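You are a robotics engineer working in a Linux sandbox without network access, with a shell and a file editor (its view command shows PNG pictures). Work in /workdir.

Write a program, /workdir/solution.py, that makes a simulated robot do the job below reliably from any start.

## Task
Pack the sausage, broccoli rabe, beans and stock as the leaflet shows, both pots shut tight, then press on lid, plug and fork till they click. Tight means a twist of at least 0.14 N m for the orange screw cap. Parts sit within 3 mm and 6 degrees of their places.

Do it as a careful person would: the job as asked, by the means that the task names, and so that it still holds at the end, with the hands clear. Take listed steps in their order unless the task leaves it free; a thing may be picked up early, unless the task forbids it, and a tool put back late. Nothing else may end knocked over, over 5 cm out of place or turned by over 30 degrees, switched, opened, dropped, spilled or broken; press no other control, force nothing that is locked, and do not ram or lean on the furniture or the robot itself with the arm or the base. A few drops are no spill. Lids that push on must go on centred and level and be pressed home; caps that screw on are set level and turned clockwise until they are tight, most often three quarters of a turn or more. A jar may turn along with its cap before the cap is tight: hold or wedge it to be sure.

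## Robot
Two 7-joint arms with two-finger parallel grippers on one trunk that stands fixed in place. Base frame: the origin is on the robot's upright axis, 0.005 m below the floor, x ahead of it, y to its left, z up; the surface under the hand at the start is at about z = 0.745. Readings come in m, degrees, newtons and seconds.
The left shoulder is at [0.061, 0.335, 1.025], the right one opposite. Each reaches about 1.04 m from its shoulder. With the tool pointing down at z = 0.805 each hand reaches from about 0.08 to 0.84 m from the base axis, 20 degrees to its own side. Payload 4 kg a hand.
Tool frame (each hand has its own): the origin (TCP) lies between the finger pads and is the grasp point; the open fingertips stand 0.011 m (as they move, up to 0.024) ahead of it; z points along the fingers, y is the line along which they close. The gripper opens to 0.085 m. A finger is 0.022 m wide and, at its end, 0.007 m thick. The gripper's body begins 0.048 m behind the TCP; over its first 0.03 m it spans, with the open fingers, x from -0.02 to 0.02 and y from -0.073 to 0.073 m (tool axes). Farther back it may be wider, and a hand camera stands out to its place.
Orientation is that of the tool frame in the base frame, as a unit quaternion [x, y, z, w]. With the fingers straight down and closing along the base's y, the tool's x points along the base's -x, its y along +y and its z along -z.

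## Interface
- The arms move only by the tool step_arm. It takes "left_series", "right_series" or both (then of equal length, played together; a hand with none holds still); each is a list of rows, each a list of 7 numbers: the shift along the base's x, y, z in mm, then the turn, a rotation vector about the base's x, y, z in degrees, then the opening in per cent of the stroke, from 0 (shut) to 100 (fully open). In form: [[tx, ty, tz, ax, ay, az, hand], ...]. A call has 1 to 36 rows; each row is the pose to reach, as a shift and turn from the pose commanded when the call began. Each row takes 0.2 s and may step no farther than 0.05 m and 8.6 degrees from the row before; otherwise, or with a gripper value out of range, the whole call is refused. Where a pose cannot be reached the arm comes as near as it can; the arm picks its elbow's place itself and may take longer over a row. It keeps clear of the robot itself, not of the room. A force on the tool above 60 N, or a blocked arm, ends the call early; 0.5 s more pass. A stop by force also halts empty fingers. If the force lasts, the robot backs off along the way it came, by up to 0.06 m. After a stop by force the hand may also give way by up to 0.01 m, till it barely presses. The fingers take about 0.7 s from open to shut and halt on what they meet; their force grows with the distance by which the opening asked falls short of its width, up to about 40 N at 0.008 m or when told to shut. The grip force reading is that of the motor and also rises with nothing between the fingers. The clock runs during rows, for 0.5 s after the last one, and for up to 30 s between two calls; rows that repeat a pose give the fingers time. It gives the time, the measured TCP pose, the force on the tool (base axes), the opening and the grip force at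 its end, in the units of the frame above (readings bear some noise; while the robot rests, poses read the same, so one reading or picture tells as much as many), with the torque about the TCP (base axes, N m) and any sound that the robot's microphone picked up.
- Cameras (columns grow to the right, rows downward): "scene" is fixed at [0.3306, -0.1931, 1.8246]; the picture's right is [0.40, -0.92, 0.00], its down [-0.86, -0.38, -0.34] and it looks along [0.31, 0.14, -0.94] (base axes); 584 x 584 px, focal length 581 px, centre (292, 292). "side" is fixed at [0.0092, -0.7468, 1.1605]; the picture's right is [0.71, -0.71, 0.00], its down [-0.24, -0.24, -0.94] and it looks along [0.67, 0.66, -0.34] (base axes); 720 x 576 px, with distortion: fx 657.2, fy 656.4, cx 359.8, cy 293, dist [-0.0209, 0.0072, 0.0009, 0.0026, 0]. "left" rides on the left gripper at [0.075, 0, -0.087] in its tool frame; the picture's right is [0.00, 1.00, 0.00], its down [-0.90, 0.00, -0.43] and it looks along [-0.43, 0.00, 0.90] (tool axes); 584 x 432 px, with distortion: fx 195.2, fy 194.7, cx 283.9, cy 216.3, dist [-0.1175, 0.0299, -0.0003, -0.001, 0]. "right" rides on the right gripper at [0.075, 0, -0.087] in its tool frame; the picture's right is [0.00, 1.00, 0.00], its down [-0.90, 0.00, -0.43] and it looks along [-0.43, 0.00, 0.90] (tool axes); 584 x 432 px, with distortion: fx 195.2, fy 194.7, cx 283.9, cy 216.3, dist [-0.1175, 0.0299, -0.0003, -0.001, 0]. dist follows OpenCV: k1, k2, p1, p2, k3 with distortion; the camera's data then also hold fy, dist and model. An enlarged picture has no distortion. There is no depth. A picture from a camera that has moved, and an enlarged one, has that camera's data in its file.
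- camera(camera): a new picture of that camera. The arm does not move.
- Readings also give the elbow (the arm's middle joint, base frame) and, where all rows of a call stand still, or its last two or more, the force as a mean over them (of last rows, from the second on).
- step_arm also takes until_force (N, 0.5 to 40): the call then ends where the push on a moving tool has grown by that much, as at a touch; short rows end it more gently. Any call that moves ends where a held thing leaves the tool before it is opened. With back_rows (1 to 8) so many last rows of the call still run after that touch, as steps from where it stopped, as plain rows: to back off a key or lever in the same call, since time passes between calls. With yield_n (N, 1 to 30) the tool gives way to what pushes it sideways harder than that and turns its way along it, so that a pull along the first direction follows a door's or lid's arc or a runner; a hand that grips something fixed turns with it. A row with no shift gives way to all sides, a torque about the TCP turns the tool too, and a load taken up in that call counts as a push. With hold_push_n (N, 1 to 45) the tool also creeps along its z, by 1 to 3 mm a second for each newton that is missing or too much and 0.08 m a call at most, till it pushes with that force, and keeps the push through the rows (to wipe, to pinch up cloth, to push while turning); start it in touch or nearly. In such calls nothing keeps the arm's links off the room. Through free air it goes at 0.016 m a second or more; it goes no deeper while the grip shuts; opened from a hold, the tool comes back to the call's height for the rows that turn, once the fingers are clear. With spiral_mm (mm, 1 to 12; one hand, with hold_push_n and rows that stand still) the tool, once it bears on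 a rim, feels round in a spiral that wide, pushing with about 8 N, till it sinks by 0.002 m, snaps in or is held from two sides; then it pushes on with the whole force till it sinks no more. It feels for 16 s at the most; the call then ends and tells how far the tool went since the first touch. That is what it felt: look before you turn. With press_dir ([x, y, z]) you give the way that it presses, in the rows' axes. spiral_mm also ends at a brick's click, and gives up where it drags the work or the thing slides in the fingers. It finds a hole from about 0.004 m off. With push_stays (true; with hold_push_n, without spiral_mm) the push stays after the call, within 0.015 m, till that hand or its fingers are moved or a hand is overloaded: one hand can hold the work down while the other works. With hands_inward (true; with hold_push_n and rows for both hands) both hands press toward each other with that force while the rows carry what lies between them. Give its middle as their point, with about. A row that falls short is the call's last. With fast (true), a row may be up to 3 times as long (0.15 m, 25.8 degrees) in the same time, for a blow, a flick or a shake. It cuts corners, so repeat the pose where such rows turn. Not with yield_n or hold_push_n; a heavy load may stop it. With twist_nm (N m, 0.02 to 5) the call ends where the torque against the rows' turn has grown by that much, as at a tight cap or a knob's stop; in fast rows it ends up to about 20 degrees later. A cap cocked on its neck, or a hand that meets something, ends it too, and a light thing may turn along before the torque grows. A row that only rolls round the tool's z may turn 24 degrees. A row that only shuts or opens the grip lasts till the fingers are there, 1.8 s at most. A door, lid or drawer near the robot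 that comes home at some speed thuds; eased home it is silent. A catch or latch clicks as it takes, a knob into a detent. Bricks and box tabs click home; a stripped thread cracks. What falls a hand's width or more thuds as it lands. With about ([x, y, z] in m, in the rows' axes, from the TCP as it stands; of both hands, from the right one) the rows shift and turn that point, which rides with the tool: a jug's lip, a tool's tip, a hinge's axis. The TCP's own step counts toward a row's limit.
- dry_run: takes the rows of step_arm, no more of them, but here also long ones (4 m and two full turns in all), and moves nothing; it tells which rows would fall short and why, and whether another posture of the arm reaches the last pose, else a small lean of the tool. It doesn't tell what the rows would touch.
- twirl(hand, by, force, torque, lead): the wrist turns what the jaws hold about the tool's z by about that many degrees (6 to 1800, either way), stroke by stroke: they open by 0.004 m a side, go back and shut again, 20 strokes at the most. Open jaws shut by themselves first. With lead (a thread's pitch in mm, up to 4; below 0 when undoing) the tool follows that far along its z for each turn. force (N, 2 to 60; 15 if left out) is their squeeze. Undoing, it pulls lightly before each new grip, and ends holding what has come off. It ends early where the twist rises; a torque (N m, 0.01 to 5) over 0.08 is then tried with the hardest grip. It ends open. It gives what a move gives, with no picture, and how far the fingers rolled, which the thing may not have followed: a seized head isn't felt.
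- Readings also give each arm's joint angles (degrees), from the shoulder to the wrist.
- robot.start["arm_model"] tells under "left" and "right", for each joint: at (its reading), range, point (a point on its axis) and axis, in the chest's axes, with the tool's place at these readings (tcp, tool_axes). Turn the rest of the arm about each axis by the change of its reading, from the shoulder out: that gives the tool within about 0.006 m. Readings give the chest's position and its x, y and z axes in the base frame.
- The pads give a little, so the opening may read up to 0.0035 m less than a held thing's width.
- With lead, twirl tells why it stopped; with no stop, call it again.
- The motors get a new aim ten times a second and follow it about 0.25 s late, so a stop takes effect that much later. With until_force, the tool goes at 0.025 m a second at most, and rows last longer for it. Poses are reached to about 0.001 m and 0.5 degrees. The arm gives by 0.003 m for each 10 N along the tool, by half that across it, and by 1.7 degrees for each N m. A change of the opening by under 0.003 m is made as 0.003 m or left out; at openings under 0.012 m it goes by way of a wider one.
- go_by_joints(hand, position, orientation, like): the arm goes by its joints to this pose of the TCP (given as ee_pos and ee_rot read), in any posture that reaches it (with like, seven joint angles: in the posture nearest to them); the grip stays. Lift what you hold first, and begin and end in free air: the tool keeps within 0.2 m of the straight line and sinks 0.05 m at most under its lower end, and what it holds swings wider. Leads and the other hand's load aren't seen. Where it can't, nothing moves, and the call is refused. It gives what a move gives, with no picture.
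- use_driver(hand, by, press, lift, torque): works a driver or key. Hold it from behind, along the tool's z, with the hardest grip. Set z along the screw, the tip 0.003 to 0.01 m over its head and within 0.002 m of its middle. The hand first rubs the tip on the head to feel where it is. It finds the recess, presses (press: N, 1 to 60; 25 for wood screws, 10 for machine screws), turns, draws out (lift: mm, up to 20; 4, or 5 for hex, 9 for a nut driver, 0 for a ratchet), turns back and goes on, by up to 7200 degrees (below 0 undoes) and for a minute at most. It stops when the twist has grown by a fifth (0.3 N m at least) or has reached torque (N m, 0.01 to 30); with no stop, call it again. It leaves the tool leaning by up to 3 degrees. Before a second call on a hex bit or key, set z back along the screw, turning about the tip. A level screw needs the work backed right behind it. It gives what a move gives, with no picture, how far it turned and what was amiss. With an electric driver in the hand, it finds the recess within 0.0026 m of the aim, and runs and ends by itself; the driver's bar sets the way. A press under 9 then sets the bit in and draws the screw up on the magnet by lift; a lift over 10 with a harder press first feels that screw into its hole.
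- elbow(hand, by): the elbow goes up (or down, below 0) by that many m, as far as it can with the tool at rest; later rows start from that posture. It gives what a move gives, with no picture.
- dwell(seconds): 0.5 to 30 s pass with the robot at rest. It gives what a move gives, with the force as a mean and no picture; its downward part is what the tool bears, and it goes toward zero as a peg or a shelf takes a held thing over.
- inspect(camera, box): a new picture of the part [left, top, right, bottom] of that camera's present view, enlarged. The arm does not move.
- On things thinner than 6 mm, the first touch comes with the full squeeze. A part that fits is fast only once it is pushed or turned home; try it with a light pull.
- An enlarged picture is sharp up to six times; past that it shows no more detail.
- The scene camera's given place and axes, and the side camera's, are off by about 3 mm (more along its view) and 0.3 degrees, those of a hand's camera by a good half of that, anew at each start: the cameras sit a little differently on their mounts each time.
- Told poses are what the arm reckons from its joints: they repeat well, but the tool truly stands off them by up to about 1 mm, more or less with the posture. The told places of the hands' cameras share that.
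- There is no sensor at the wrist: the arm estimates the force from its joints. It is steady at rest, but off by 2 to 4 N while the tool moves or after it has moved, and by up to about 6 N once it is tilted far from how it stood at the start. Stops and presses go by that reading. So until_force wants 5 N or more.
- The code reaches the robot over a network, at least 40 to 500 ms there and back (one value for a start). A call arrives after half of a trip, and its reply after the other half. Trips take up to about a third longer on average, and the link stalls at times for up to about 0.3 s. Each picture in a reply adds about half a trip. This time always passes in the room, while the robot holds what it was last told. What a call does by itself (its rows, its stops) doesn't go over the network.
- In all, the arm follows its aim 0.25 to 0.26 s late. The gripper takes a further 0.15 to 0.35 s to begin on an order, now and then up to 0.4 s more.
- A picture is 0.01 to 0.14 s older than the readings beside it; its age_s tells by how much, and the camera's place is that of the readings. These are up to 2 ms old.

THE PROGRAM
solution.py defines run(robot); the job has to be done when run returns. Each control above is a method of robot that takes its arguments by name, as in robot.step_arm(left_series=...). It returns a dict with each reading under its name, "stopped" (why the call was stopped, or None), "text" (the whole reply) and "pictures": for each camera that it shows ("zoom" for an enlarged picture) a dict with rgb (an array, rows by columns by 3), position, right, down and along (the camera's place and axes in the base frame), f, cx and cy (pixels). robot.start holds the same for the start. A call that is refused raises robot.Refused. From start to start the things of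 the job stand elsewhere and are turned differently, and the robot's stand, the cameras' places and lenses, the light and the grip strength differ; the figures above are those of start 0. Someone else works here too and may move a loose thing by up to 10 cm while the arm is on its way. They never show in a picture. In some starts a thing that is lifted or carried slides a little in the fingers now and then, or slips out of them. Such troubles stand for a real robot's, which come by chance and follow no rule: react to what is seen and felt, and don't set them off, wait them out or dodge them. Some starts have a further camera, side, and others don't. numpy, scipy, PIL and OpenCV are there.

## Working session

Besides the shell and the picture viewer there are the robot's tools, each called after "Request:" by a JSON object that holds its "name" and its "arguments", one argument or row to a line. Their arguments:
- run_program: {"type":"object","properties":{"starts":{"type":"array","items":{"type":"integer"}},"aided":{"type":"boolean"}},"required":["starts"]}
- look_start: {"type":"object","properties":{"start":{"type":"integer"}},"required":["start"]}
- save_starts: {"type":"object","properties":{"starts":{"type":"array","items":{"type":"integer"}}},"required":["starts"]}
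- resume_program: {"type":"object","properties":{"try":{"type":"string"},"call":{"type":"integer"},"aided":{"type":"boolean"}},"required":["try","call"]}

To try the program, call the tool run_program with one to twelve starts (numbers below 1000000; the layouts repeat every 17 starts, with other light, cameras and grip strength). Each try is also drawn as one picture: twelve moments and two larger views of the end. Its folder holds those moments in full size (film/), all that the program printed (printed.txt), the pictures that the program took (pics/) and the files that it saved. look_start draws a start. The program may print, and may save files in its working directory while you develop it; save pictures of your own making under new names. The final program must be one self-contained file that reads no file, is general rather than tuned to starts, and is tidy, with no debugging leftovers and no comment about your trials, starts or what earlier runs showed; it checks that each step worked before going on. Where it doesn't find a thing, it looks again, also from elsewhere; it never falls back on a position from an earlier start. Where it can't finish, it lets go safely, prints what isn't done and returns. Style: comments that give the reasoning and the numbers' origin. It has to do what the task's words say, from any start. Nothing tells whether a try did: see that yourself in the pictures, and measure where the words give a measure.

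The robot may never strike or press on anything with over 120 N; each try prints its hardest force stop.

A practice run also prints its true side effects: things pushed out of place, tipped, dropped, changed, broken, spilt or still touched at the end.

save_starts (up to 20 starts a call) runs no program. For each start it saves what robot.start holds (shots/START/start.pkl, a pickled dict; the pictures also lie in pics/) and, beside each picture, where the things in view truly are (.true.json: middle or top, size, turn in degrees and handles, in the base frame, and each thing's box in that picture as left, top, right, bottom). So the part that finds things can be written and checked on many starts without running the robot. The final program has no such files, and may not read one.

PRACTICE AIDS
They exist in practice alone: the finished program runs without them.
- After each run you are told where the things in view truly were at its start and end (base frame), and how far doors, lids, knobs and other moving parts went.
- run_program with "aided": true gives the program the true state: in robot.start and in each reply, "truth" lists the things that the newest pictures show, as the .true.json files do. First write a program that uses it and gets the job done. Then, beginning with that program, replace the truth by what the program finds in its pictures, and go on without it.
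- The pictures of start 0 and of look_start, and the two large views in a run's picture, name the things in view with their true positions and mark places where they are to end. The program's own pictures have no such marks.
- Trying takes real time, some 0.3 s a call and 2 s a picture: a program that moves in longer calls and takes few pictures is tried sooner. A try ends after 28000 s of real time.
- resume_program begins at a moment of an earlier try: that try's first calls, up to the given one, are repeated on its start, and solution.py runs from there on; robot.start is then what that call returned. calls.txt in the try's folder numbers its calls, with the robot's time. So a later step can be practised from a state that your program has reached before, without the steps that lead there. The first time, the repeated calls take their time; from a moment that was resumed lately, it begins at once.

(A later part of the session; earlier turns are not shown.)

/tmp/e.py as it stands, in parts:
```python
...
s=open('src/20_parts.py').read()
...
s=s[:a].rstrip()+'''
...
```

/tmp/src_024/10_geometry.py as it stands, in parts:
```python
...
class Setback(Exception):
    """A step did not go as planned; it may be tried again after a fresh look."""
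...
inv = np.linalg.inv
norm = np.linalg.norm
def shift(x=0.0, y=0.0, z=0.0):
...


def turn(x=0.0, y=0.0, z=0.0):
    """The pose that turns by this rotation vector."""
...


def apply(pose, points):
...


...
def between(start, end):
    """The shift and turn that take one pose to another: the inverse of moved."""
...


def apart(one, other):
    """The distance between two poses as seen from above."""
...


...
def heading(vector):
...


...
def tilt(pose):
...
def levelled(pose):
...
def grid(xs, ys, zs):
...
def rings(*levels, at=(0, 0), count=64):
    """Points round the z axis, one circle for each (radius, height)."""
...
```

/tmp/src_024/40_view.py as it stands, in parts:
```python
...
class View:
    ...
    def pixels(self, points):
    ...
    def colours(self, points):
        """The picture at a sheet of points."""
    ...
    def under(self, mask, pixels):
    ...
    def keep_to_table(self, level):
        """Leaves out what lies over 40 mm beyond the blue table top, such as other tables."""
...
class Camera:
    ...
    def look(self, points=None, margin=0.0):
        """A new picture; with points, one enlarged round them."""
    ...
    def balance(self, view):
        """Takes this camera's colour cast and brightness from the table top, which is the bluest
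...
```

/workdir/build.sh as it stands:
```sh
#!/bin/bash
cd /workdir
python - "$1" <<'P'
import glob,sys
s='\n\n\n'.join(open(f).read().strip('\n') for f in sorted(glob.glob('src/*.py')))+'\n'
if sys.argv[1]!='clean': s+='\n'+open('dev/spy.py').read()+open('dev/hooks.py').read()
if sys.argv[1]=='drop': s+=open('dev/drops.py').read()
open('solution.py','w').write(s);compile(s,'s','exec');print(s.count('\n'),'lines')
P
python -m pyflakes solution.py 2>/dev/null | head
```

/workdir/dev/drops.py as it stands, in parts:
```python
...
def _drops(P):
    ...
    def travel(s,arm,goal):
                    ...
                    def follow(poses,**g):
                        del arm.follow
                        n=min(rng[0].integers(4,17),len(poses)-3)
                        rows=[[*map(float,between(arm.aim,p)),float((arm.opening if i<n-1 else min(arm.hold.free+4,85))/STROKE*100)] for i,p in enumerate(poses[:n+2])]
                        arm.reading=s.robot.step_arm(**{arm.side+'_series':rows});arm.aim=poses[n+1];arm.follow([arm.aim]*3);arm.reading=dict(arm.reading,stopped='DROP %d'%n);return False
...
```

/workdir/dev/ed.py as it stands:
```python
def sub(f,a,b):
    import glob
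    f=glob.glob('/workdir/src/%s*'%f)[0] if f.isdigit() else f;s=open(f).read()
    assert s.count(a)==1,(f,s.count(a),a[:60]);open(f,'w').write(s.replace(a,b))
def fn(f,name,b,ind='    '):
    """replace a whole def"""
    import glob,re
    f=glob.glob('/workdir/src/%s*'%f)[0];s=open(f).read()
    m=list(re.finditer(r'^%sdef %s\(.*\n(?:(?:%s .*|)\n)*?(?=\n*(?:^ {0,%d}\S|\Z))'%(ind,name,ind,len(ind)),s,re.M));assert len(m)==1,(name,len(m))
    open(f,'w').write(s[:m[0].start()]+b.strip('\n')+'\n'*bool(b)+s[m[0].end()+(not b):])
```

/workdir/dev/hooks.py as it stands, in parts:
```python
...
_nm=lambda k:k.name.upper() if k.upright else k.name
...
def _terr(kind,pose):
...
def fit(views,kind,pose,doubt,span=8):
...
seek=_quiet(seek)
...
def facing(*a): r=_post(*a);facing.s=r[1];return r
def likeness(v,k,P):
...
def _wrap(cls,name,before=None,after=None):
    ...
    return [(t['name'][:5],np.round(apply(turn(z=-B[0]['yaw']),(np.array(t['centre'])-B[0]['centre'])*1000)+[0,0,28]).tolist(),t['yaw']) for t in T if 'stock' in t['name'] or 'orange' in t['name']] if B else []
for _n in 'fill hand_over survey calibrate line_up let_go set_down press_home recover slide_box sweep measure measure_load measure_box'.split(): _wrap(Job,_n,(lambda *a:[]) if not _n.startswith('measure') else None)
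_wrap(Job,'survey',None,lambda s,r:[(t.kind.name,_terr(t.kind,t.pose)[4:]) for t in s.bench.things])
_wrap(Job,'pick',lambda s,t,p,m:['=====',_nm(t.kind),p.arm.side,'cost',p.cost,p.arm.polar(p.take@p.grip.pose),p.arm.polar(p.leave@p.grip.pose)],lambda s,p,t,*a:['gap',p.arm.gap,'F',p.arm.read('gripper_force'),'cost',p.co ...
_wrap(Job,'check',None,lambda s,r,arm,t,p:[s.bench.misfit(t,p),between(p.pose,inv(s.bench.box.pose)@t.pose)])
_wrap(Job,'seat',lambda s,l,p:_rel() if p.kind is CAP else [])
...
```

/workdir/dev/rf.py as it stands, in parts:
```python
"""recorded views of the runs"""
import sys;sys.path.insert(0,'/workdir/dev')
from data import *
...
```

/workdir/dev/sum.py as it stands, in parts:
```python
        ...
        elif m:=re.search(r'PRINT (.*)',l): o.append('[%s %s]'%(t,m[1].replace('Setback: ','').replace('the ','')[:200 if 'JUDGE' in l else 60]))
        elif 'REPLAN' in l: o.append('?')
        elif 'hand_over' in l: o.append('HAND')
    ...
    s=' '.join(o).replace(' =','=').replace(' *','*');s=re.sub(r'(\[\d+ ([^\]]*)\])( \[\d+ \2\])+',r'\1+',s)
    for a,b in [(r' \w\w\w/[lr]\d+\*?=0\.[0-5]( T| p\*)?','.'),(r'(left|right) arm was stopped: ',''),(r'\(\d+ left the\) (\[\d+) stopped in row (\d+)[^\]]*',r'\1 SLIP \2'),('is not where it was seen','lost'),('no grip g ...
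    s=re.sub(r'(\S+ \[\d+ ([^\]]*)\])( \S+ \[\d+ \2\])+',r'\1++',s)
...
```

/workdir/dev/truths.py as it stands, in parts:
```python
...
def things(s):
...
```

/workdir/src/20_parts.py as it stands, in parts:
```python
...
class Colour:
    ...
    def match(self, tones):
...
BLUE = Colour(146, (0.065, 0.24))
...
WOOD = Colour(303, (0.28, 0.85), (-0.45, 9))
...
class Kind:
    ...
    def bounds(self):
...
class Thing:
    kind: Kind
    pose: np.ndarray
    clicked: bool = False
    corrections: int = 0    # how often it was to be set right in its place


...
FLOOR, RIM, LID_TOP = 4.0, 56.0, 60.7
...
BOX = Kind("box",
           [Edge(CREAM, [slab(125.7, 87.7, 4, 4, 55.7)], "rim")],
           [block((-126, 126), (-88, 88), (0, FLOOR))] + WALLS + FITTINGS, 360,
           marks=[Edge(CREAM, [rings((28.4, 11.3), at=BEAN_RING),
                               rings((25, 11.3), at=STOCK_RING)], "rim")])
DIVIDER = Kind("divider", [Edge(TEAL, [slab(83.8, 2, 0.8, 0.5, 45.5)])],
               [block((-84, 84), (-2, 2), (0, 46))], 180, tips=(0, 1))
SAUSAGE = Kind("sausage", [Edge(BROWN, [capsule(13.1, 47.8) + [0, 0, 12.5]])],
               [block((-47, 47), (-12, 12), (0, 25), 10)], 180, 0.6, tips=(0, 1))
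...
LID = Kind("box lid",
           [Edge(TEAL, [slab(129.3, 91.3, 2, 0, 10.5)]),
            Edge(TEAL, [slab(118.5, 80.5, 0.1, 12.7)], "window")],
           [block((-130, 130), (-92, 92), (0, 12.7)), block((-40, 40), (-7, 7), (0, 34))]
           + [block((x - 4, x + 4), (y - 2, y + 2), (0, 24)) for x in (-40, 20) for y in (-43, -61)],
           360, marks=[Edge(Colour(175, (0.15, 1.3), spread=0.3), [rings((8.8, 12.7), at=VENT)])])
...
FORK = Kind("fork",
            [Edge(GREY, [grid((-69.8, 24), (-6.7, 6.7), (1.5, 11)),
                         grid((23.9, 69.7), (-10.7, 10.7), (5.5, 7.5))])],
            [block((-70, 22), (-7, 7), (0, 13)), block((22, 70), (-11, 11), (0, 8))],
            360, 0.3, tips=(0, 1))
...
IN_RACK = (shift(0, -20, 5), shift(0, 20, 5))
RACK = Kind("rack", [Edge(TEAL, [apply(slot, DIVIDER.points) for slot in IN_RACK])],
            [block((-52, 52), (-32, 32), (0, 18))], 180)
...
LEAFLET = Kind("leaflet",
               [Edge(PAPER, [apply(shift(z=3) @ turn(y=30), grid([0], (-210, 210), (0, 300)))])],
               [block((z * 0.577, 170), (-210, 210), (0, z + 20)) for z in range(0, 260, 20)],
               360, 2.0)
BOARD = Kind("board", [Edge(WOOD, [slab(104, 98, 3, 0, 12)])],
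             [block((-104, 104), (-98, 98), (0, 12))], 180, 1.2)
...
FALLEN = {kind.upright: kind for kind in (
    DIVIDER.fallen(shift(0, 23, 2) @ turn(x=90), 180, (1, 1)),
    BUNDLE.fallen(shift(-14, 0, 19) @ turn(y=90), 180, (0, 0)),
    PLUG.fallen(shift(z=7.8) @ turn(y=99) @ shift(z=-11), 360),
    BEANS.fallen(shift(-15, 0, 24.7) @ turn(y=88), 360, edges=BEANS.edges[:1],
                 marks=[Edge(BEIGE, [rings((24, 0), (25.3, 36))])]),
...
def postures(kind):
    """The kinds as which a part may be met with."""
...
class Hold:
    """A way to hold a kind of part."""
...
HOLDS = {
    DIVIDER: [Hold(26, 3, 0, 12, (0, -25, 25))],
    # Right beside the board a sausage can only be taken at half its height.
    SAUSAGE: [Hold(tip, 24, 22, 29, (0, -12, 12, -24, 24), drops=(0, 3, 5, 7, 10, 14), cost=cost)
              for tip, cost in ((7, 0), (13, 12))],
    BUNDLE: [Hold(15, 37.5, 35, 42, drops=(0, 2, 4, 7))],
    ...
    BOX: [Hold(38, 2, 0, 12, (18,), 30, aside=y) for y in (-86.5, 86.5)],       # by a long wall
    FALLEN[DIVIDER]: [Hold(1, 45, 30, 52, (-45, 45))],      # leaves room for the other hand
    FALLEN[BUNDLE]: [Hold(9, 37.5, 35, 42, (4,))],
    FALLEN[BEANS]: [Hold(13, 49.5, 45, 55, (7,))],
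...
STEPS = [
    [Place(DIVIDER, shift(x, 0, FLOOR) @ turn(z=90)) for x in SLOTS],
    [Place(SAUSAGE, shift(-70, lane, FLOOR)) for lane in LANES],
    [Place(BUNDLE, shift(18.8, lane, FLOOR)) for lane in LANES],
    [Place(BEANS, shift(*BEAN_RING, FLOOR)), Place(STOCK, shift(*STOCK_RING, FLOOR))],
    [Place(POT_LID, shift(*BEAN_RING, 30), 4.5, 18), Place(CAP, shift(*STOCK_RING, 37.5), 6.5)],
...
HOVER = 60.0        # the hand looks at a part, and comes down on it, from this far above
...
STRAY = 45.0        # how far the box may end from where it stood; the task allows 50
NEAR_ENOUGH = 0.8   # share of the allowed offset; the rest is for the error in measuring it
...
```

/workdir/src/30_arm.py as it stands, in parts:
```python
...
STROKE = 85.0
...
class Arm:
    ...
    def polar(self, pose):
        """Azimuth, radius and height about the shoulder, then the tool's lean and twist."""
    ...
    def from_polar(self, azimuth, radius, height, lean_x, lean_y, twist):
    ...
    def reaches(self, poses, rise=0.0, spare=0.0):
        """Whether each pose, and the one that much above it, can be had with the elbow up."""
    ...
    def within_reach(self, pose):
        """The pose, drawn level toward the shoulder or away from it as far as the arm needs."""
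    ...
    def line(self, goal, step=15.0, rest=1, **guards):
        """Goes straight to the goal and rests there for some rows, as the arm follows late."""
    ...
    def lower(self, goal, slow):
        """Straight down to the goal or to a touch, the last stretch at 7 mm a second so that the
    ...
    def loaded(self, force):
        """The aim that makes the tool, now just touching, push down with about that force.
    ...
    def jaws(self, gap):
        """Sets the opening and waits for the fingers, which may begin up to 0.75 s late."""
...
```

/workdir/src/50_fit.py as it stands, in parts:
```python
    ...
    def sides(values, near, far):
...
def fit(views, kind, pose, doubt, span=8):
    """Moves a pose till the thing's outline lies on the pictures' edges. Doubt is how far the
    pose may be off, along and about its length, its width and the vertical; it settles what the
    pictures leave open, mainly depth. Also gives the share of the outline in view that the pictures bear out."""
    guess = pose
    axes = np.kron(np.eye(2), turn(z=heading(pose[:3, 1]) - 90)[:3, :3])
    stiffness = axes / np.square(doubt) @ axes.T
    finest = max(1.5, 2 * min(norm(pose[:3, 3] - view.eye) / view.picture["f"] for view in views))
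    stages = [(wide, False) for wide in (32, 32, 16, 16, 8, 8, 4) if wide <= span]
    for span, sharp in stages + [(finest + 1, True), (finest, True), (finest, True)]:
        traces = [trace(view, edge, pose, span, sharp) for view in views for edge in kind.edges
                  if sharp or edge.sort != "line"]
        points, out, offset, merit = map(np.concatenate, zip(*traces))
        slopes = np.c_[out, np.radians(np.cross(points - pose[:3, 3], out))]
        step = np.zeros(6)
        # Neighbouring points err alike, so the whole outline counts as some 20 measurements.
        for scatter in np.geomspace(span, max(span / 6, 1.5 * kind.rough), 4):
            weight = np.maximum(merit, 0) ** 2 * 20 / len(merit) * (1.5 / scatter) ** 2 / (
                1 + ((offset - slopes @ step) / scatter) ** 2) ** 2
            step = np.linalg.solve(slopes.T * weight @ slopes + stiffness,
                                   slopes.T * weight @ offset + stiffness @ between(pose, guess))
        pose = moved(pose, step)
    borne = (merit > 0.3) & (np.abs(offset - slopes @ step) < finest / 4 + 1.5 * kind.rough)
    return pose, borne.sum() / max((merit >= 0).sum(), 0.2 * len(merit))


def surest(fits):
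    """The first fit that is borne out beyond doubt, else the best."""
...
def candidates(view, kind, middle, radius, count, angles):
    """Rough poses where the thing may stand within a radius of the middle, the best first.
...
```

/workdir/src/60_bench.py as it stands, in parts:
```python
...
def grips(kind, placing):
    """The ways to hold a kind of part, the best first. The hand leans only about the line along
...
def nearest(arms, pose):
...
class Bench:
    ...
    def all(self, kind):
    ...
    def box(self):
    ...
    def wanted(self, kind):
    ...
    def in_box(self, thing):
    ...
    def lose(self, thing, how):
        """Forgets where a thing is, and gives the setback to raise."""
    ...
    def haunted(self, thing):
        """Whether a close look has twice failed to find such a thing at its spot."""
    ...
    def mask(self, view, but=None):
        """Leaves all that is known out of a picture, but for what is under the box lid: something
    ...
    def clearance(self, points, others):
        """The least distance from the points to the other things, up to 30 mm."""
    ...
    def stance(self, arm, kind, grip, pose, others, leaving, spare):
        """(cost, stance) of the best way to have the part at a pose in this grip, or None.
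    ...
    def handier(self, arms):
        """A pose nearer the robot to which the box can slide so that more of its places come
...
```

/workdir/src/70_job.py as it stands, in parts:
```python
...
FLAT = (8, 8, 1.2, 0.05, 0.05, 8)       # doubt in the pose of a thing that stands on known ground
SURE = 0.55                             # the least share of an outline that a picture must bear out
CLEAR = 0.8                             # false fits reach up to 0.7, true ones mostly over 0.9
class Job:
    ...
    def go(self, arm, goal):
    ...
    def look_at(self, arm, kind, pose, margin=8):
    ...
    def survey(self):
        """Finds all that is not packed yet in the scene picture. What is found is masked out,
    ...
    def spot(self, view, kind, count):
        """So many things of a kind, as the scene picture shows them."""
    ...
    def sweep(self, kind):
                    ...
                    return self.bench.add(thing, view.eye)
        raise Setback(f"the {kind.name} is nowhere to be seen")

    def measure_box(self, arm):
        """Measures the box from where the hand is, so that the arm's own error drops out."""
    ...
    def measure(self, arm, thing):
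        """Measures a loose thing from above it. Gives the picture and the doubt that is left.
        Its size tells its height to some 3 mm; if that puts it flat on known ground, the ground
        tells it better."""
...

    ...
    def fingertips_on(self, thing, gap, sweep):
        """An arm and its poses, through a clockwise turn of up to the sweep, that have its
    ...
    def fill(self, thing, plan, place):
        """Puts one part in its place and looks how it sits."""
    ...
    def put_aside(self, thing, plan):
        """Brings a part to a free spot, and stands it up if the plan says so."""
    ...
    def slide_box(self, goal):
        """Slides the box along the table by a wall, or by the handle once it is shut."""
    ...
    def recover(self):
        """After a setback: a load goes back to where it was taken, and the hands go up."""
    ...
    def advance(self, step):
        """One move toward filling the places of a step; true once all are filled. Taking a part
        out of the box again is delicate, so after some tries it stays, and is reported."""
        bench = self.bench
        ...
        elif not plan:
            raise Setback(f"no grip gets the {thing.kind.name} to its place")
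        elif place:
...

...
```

```bash
cd /workdir && cp -r src /tmp/src_025 && cat > /tmp/e1.py <<'EOF'
import sys;sys.path.insert(0,'/workdir/dev')
from ed import *
sub('20','''    clicked: bool = False
''','''    odd: bool = False       # it may lie anyhow, so it has to be looked at from two sides
    examined: bool = False  # and that has been done
    clicked: bool = False
''')
sub('20','''    FALLEN[DIVIDER]: [Hold(1, 45, 30, 52, (-45, 45))],      # leaves room for the other hand
''','''    FALLEN[DIVIDER]: [Hold(1, 45, 30, 52, (-45, 45, -65, 65))],     # leaves room for the other hand
''')
fn('50','leaning','''
def leaning(kind, pose):
    """Poses that look much like this one: of a thing that fell and came to rest on something."""
    middle = shift(z=kind.height / 2)
    yield pose
    for slope in (25, 50) * any(kind.tips):
        for side in range(0, 360, 90 if all(kind.tips) else 180):
            yield pose @ middle @ turn(*apply(turn(z=side), [0, slope, 0])) @ inv(middle)
''','')
sub('50','''    pictures leave open, mainly depth. Also gives the share of the outline in view that the pictures bear out."""''','''    pictures leave open, mainly depth. Also gives the share of the outline in view that the
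    pictures bear out."""')
sub('60',"if other.kind in (BOARD, LID, BOX):","if other.kind in (BOARD, LID, BOX, RACK):")
sub('60','''            thing.pose = shift(*sight * rise / sight[2]) @ thing.pose
        self.things.append(thing)
''','''            thing.pose = shift(*sight * rise / sight[2]) @ thing.pose
        thing.odd = self.upset or bool(thing.kind.upright)
        self.things.append(thing)
''')
sub('60','''        self.overview = None ''','''        self.upset = False      # whether anything may have fallen or been moved by now
        self.overview = None ''')
fn('60','spots','''
    def bare(self, kind, pose):
        """Whether the scene picture shows table, board or a known part all round a thing's foot."""
        view = self.overview
        foot = apply(pose, kind.shell[::4] * (1 + 8 / kind.bounds[1] * [1, 1, 0]))
        tones = view.tones(view.colours(foot[None]))[0]
        return ((np.maximum(WOOD.match(tones) * (foot[:, 2] > self.level + 6), BLUE.match(tones)) > 0.3)
                | view.under(view.covered, view.pixels(foot))).mean() > 0.95

    def spots(self, thing, kind):
        """(clearance, pose) for the free spots to set a thing down, on the table or the board."""
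        if kind is LID:       # too large for those, but it lies well across the open box
            return [(30, self.box.pose @ shift(z=RIM) @ turn(z=angle))
                    for angle in (-45, 45, -90, 90, -135, 135)]
        if kind is DIVIDER:   # it stands nowhere but in its rack
            return [(30, rack.pose @ slot) for rack in self.all(RACK) for slot in IN_RACK
                    if all(apart(rack.pose @ slot, other.pose) > 15
                           for other in self.all(DIVIDER) if other is not thing)]
        others, found = self.others(thing), []
        for x, y, angle in grid(range(250, 800, 25), range(-550, 551, 25),
                                range(0, min(kind.period, 180) or 1, 45)):
            pose = shift(x, y, self.level) @ turn(z=angle + heading(thing.pose[:3, 0]))
            boards = [board for board in self.all(BOARD) if (np.abs(apply(
                inv(board.pose) @ pose, kind.shell)) < BOARD.bounds[1] - 8)[:, :2].all()]
            pose = shift(z=BOARD.height * len(boards)) @ pose
            room = self.bare(kind, pose) and self.clearance(
                apply(pose, kind.shell), [other for other in others if other not in boards])
            if room > 10:
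                found += [(room, pose @ turn(z=end)) for end in range(0, kind.period or 1, 180)]
        return found
''')
sub('60','''    def choose(self, arms, places):''','''    def way_out(self, arms, thing, arm, tool):
        """The shortest shift along its ground after which a thing that is hemmed in can be taken,
        with the tool on top of it, or None. What may roll goes lengthwise only. The empty rack
        is light enough to give way."""
        others = self.others(thing)
        fixed = [other for other in others if other.kind is not RACK]
        shell = apply(shift(z=2) @ thing.pose, thing.kind.shell)
        rolls = thing.kind is SAUSAGE or thing.kind.upright and not thing.kind.upright.period
        for walls, far, side in itertools.product((others, fixed), (20, 40, 70, 110, 150),
                                                  range(0, 360, 180 if rolls else 30)):
            way = apply(turn(z=heading(thing.pose[:3, 0]) + side), [far, 0, 0])
            end, tight = shift(*way) @ thing.pose, min(self.clearance(shell, walls), 1) - 1.5
            if ((walls is others or far < STRAY) and arm.reaches(shift(*way) @ tool)
                    and (self.in_box(thing) or far < STRAY or self.bare(thing.kind, end))
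                    and all(self.clearance(shell + way * share, walls) > tight
                            and self.room(shift(*way * share) @ tool, 0, others) > 0.5
                            for share in (1, 0.75, 0.5, 0.25))
                    and any(self.stance(hand, thing.kind, grip, shift(*way * 0.8) @ thing.pose,
                                        others, False, 10)
                            for grip in grips(thing.kind, True) for hand in arms)):
                return way
        return None

    def choose(self, arms, places):''')
fn('70','look_down','''
    def stand_over(self, arm, point, height, back=0.0, aside=0.0):
        """Has the hand's camera, which is pitched by 25 degrees, look down on a point."""
        azimuth, radius = arm.polar(shift(*point))[:2]
        poses = [arm.from_polar(azimuth + np.degrees(aside / radius), radius - back,
                                point[2] + height, 0, pitch, 0) for pitch in (-25, -10, 10, -40, -50)]
        self.go(arm, next((pose for pose in poses if arm.reaches(pose)),
                          arm.within_reach(poses[-1 if radius > 500 else 2])))

    def look_down(self, arm, point, height):
        self.stand_over(arm, point, height)
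        return self.eyes[arm].look(rings((1.5 * height, point[2]), at=point))
''')
fn('70','sweep','''
    def peek(self, kind, x, y):
        """Whether a hand camera finds another thing of this kind round a spot."""
        arm, bench = nearest(self.arms, shift(x, y)), self.bench
        view = self.look_down(arm, (x, y, bench.level), 210)
        if arm not in self.calibrated:
            self.eyes[arm].balance(view)
        view.keep_to_table(bench.level)
        for rise in (0, 50):        # it may have come to lie across the box
            for thing in seek(bench.mask(view), postures(kind), (x, y, bench.level + rise), 250,
                              least=0.4):
                if not bench.haunted(thing):
                    thing.odd = True
                    bench.things.append(thing)
                    return True
        return False

    def sweep(self, kind):
        if not any(self.peek(kind, x, y) for y in (0, -300, 300, -600, 600) for x in (400, 700)):
            raise Setback(f"the {kind.name} is nowhere to be seen")

    def search(self, kind):
        """Looks for a missing part: first in the box, where it would be in the others' way,
        and all over the table once no other of its kind is left."""
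        if not self.peek(kind, *self.bench.box.pose[:2, 3]) and not self.bench.all(kind):
            self.survey()
            if not self.bench.all(kind):
                self.sweep(kind)
''')
fn('70','measure','''
    def settle(self, views, thing, support):
        """Puts a thing that was measured as about flat on known ground exactly so, if the
        pictures bear that out."""
        kind, pose = thing.kind, thing.pose
        foot, sight = apply(pose, kind.shell[kind.shell[:, 2] == 0])[:, 2], views[0].eye - pose[:3, 3]
        grounds = np.unique(self.bench.ground(thing))
        for ground in grounds if kind is not DIVIDER and np.ptp(foot) < 8 / len(views) else ():
            if abs(max(pose[2, 3], grounds[0]) - ground) < 4 + 3 * kind.rough:
                flat = shift(*sight * (ground - pose[2, 3]) / sight[2]) @ levelled(pose)
                flat, borne = fit(views, kind, flat, FLAT, 4)
                if borne > support - 0.2:
                    thing.pose = flat
                    return True
        return False

    def examine(self, thing):
        """Finds how a thing lies that has fallen or showed poorly. In one picture a raised and
        tipped thing looks much like a flat one, so it is looked at from two sides."""
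        arm, bench = nearest(self.arms, thing.pose), self.bench
        arm.jaws(STROKE)
        views, found = [], []
        for aside in (-50, 50):
            self.stand_over(arm, thing.pose[:3, 3], 110 + np.ptp(thing.kind.points) / 5, 45, aside)
            view = self.look_at(arm, thing.kind, thing.pose, 50)
            views.append(bench.mask(view, thing))
        for kind, rise in itertools.product(postures(thing.kind), (0, 18, 36, RIM)):
            doubt = np.r_[20, 20, 20, np.maximum(np.multiply(kind.tips, 20), 0.05), 30]
            if kind is DIVIDER:
                doubt[3] = 10
            for rough in candidates(view, kind, np.r_[thing.pose[:2, 3], bench.level + rise], 55, 1):
                pose, support = surest(fit(views, kind, guess, doubt, 16) for guess in leaning(
                    kind, facing(view, kind, rough, FLAT, 8)[0]))
                like = np.mean([likeness(view, kind, pose) for view in views])
                if support > SURE - 0.1 and like > 0.2 and tilt(pose) < 60:
                    found.append((support + like - 0.1 * bool(kind.upright), support, kind, pose))
        if not found:
            raise bench.lose(thing, "is not where it was seen")
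        _, support, thing.kind, pose = max(found, key=lambda result: result[0])
        if bench.in_box(thing) and thing.kind is not LID:
            self.measure_box(arm)
        thing.pose, thing.odd, thing.examined = pose, False, True
        self.settle(views, thing, support)

    def measure(self, arm, thing):
        """Measures a loose thing from above it. Gives the picture and the doubt that is left.
        Its size tells its height to some 3 mm; known ground tells it better."""
        kind = thing.kind
        if thing.examined:
            doubt = np.r_[4, 4, 1.2, np.maximum(kind.tips, 0.05), 4]
        elif kind is DIVIDER:       # its rack or its slots hold it so
            doubt = FLAT
        else:
            doubt = np.r_[12, 12, 15, np.maximum(np.multiply(kind.tips, 8), 0.05), 20]
        view = self.look_at(arm, kind, thing.pose, 14)
        pose, support = fit([view], kind, thing.pose, doubt, 4) if thing.examined else surest(
            facing(view, kind, thing.pose, doubt, span) for span in (8, 16))
        thing.odd = (support < (SURE - 0.15 if thing.examined else CLEAR - 0.1)
                     or likeness(view, kind, pose) < 0.2)
        if not thing.odd:
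            thing.pose = pose
            if not thing.examined and self.settle([view], thing, support):
                doubt = FLAT
        return view, doubt
''')
sub('50','def candidates(view, kind, middle, radius, count, angles):','def candidates(view, kind, middle, radius, count, angles=None):')
sub('70','''        for doubt, span in ((doubt, 8), (''','''        if place.kind is DIVIDER:       # the walls hide its ends, and leave them no play
            doubt = (0.3, *doubt[1:])
        for doubt, span in ((doubt, 8), (''')
sub('70','''        plan = thing.kind is kind and replan()
''','''        if thing.odd and likeness(first, kind, thing.pose) < 0.1:
            raise bench.lose(thing, "is not where it was seen")
        plan = not thing.odd and replan()
''')
sub('70','''        self.go(arm, shift(z=HOVER) @ tool)
        if not arm.lower(shift(z=4) @ tool, 0):
''','''        self.go(arm, shift(z=HOVER) @ tool)
        thing.odd = True        # should anything go wrong from here on
        if not arm.lower(shift(z=4) @ tool, 0):
''')
sub('70','''        thing.pose = thing.pose @ stance
        return plan
''','''        thing.pose, thing.examined = thing.pose @ stance, False
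        if not bench.wanted(LID) and not bench.in_box(thing):      # out from under the lid's rim
            lid = [other for other in bench.others(thing) if other.kind is LID]
            shell = apply(shift(z=RIM - 4) @ thing.pose, kind.shell)
            aside = max([(0, 0, 2), *rings((10, 2), count=8)],
                        key=lambda aside: min(bench.clearance(shell + aside, lid), 6))
            if any(aside[:2]):
                arm.line(shift(*aside) @ arm.aim)
        return plan
''')
sub('70','''        thing.pose = arm.pose @ self.in_hand
''','''        thing.pose, thing.odd = arm.pose @ self.in_hand, False
''')
sub('70','''        top = shift(*apply(thing.pose, [HOLDS[thing.kind][0].shifts[0], 0, thing.kind.height]))
''','''        along = HOLDS[FORK][0].shifts[0] if thing.kind is FORK else 0
        top = shift(*apply(thing.pose, [along, 0, thing.kind.height]))
''')
sub('70','''    def fasten(self, thing, place):''','''    def drag(self, thing):
        """Draws a part that the jaws can't get round into the open, with the fingertips on it.
        They hold better than the table does, so 4 N will do, which no food minds."""
        arm, (tool,) = self.fingertips_on(thing, 0, 0)
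        way = self.bench.way_out(self.arms, thing, arm, tool)
        thing.odd = True
        if way is None:
            raise Setback(f"no grip gets the {thing.kind.name} to its place")
        arm.jaws(0)
        self.go(arm, arm.within_reach(shift(z=HOVER) @ tool))
        arm.lower(tool, 6)
        arm.line(arm.loaded(4))
        start = arm.pose
        arm.line(shift(*way) @ arm.aim, step=5, until_force=10.0)
        thing.pose = shift(*between(start, arm.pose)[:2]) @ thing.pose
        arm.rise(HOVER)

    def fasten(self, thing, place):''')
sub('70','''                if failed:
                    self.recover()
                    if self.bench.overview:
''','''                if failed:
                    self.recover()
                    if self.bench.overview:
                        self.bench.upset = True
''')
fn('70','advance','''
    def advance(self, step):
        """One move toward filling the places of a step; true once all are filled. Taking a part
        out of the box again is delicate, so after some tries it stays, and is reported."""
        bench = self.bench
        places = [place for place in step if place not in bench.packed]
        if not places:
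            return True
        for kind in dict.fromkeys(place.kind for place in places):
            if len(bench.all(kind)) < bench.wanted(kind):
                self.search(kind)
            for thing in bench.all(kind):
                if thing.odd:
                    self.examine(thing)
        for place in places:
            for thing in filter(bench.in_box, bench.all(place.kind)):
                misfit = 0 if thing.clicked else bench.misfit(thing, place)
                if misfit < NEAR_ENOUGH + 0.1 * min(thing.corrections, 3) ** 2:
                    self.flaws[place] = misfit > 1
                    self.fasten(thing, place)
                    return False
        thing, plan, place = bench.choose(self.arms, places)
        thing.corrections += bench.in_box(thing)
        if (not plan or step is STEPS[1]) and (goal := bench.handier(self.arms)) is not None:
            self.box_home = bench.box.pose if self.box_home is None else self.box_home
            self.slide_box(goal)
        elif not plan and not thing.examined:
            self.examine(thing)
        elif not plan:
            self.drag(thing)
        elif place:
            self.fill(thing, plan, place)
        elif any(apart(arm.aim, arm.home) > 20 for arm in self.arms):
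            self.survey()           # a free spot is chosen from a fresh picture only
        else:
            self.put_aside(thing, plan)
        return False
''')
sub('60','''        return max(norm(off[:2]) / 3, norm(off[3:]) / 6, (off[2] - place.proud) / 3)''','''        return max(norm(off[:2]) / 3, norm(off[3:]) / 6, (off[2] - place.proud) / 3,
                   90 / 6 * bool(thing.kind.upright))''')
sub('70','''                        if thing.kind in (BOX, RACK, LEAFLET) or bench.in_box(thing)
                        or likeness(view, thing.kind, thing.pose) > 0.5]''','''                        if thing.kind in (BOX, RACK, LEAFLET) or bench.in_box(thing)
                        or thing.examined and not thing.odd
                        or likeness(view, thing.kind, thing.pose) > 0.5]''')
# dev
sub('/workdir/dev/hooks.py',"for _n in 'fill hand_over","for _n in 'drag peek fill hand_over")
sub('/workdir/dev/hooks.py',"_wrap(Job,'check'","_wrap(Job,'examine',lambda s,t:[_nm(t.kind),t.pose[:3,3]],lambda s,r,t:[_nm(t.kind),'z',t.pose[2,3]-s.bench.level,_terr(t.kind,t.pose)])\n_wrap(Job,'check'")
sub('/workdir/dev/sum.py',"        elif 'REPLAN' in l","""        elif m:=re.search(r'examine -> (\\w\\w\\w).* z ([-\\d.]+)(?: err \\[(.*)\\] yaw (\\S+) tilt (\\S+))?',l): o.append('E:%s(z%.0f%s)'%(m[1],float(m[2]),' e%.0f t%s'%(sum(float(x)**2 for x in m[3].split(','))**.5,m[5]) if m[3] else ''))
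        elif l.endswith(' drag\\n'): o.append('DRAG')
        elif l.endswith(' peek\\n'): o.append('k')
        elif 'REPLAN' in l""")
sub('/workdir/dev/drops.py',"""                        n=min(rng[0].integers(4,17),len(poses)-3)
""","""                        n=int(rng[0].integers(4,max(min(21,len(poses)-3),5)))
""")
EOF
python /tmp/e1.py && ./build.sh drop; ls pics tmp | head
```

```text
pics:

tmp:
a.png
b.png
c.png
c.py
cal.pkl
col.pkl
col.py  File "/tmp/e1.py", line 294
    or likeness(view, thing.kind, thing.pose) > 0.5]''','''                        if thing.kind in (BOX, RACK, LEAFLET) or bench.in_box(thing)
                                                   ^
SyntaxError: closing parenthesis ']' does not match opening parenthesis '(' on line 196
```

```bash
cd /workdir && sed -n 190,200p /tmp/e1.py; grep -n "'''" /tmp/e1.py | awk -F"'''" '{n+=NF-1; print n%2, $0}' | cut -c1-90 | sed -n 28,60p
```

```text
                doubt = FLAT
        return view, doubt
''')
sub('50','def candidates(view, kind, middle, radius, count, angles):','def candidates(view, kind, middle, radius, count, angles=None):')
sub('70','''        for doubt, span in ((doubt, 8), (''','''        if place.kind is DIVIDER:       # the walls hide its ends, and leave them no play
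            doubt = (0.3, *doubt[1:])
        for doubt, span in ((doubt, 8), (''')
sub('70','''        plan = thing.kind is kind and replan()
''','''        if thing.odd and likeness(first, kind, thing.pose) < 0.1:
            raise bench.lose(thing, "is not where it was seen")
        plan = not thing.odd and replan()
0 198:''','''        if thing.odd and likeness(first, kind, thing.pose) < 0.1:
1 201:''')
0 202:sub('70','''        self.go(arm, shift(z=HOVER) @ tool)
0 204:''','''        self.go(arm, shift(z=HOVER) @ tool)
1 207:''')
0 208:sub('70','''        thing.pose = thing.pose @ stance
0 210:''','''        thing.pose, thing.examined = thing.pose @ stance, False
1 219:''')
0 220:sub('70','''        thing.pose = arm.pose @ self.in_hand
0 221:''','''        thing.pose, thing.odd = arm.pose @ self.in_hand, False
1 222:''')
0 223:sub('70','''        top = shift(*apply(thing.pose, [HOLDS[thing.kind][0].shifts[0], 
0 224:''','''        along = HOLDS[FORK][0].shifts[0] if thing.kind is FORK else 0
1 226:''')
0 227:sub('70','''    def fasten(self, thing, place):''','''    def drag(self, thing):
1 244:    def fasten(self, thing, place):''')
0 245:sub('70','''                if failed:
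0 248:''','''                if failed:
1 252:''')
0 253:fn('70','advance','''
1 290:''')
0 291:sub('60','''        return max(norm(off[:2]) / 3, norm(off[3:]) / 6, (off[2] - place
1 292:                   90 / 6 * bool(thing.kind.upright))''')
0 293:sub('70','''                        if thing.kind in (BOX, RACK, LEAFLET) or bench.i
0 294:                        or likeness(view, thing.kind, thing.pose) > 0.5]''','''     
1 296:                        or likeness(view, thing.kind, thing.pose) > 0.5]''')
```

```bash
cd /workdir && grep -n "'''" /tmp/e1.py | awk -F"'''" '{n+=NF-1; print n%2, $0}' | cut -c1-60 | sed -n 1,27p | tail -22
```

```text
0 10:''')
1 11:fn('50','leaning','''
0 19:''','')
1 20:sub('50','''    pictures leave open, mainly depth. Also
0 23:sub('60','''            thing.pose = shift(*sight * ris
0 25:''','''            thing.pose = shift(*sight * rise / s
1 28:''')
0 29:sub('60','''        self.overview = None ''','''       
1 30:        self.overview = None ''')
0 31:fn('60','spots','''
1 61:''')
0 62:sub('60','''    def choose(self, arms, places):''',''' 
1 85:    def choose(self, arms, places):''')
0 86:fn('70','look_down','''
1 98:''')
0 99:fn('70','sweep','''
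1 127:''')
0 128:fn('70','measure','''
1 192:''')
0 194:sub('70','''        for doubt, span in ((doubt, 8), ('
1 196:        for doubt, span in ((doubt, 8), (''')
0 197:sub('70','''        plan = thing.kind is kind and repl
```

```bash
cd /workdir && sed -i "21s/\"\"\"')/\"\"\"''')/" /tmp/e1.py && python /tmp/e1.py && ./build.sh drop
```

```text
2272 lines
```

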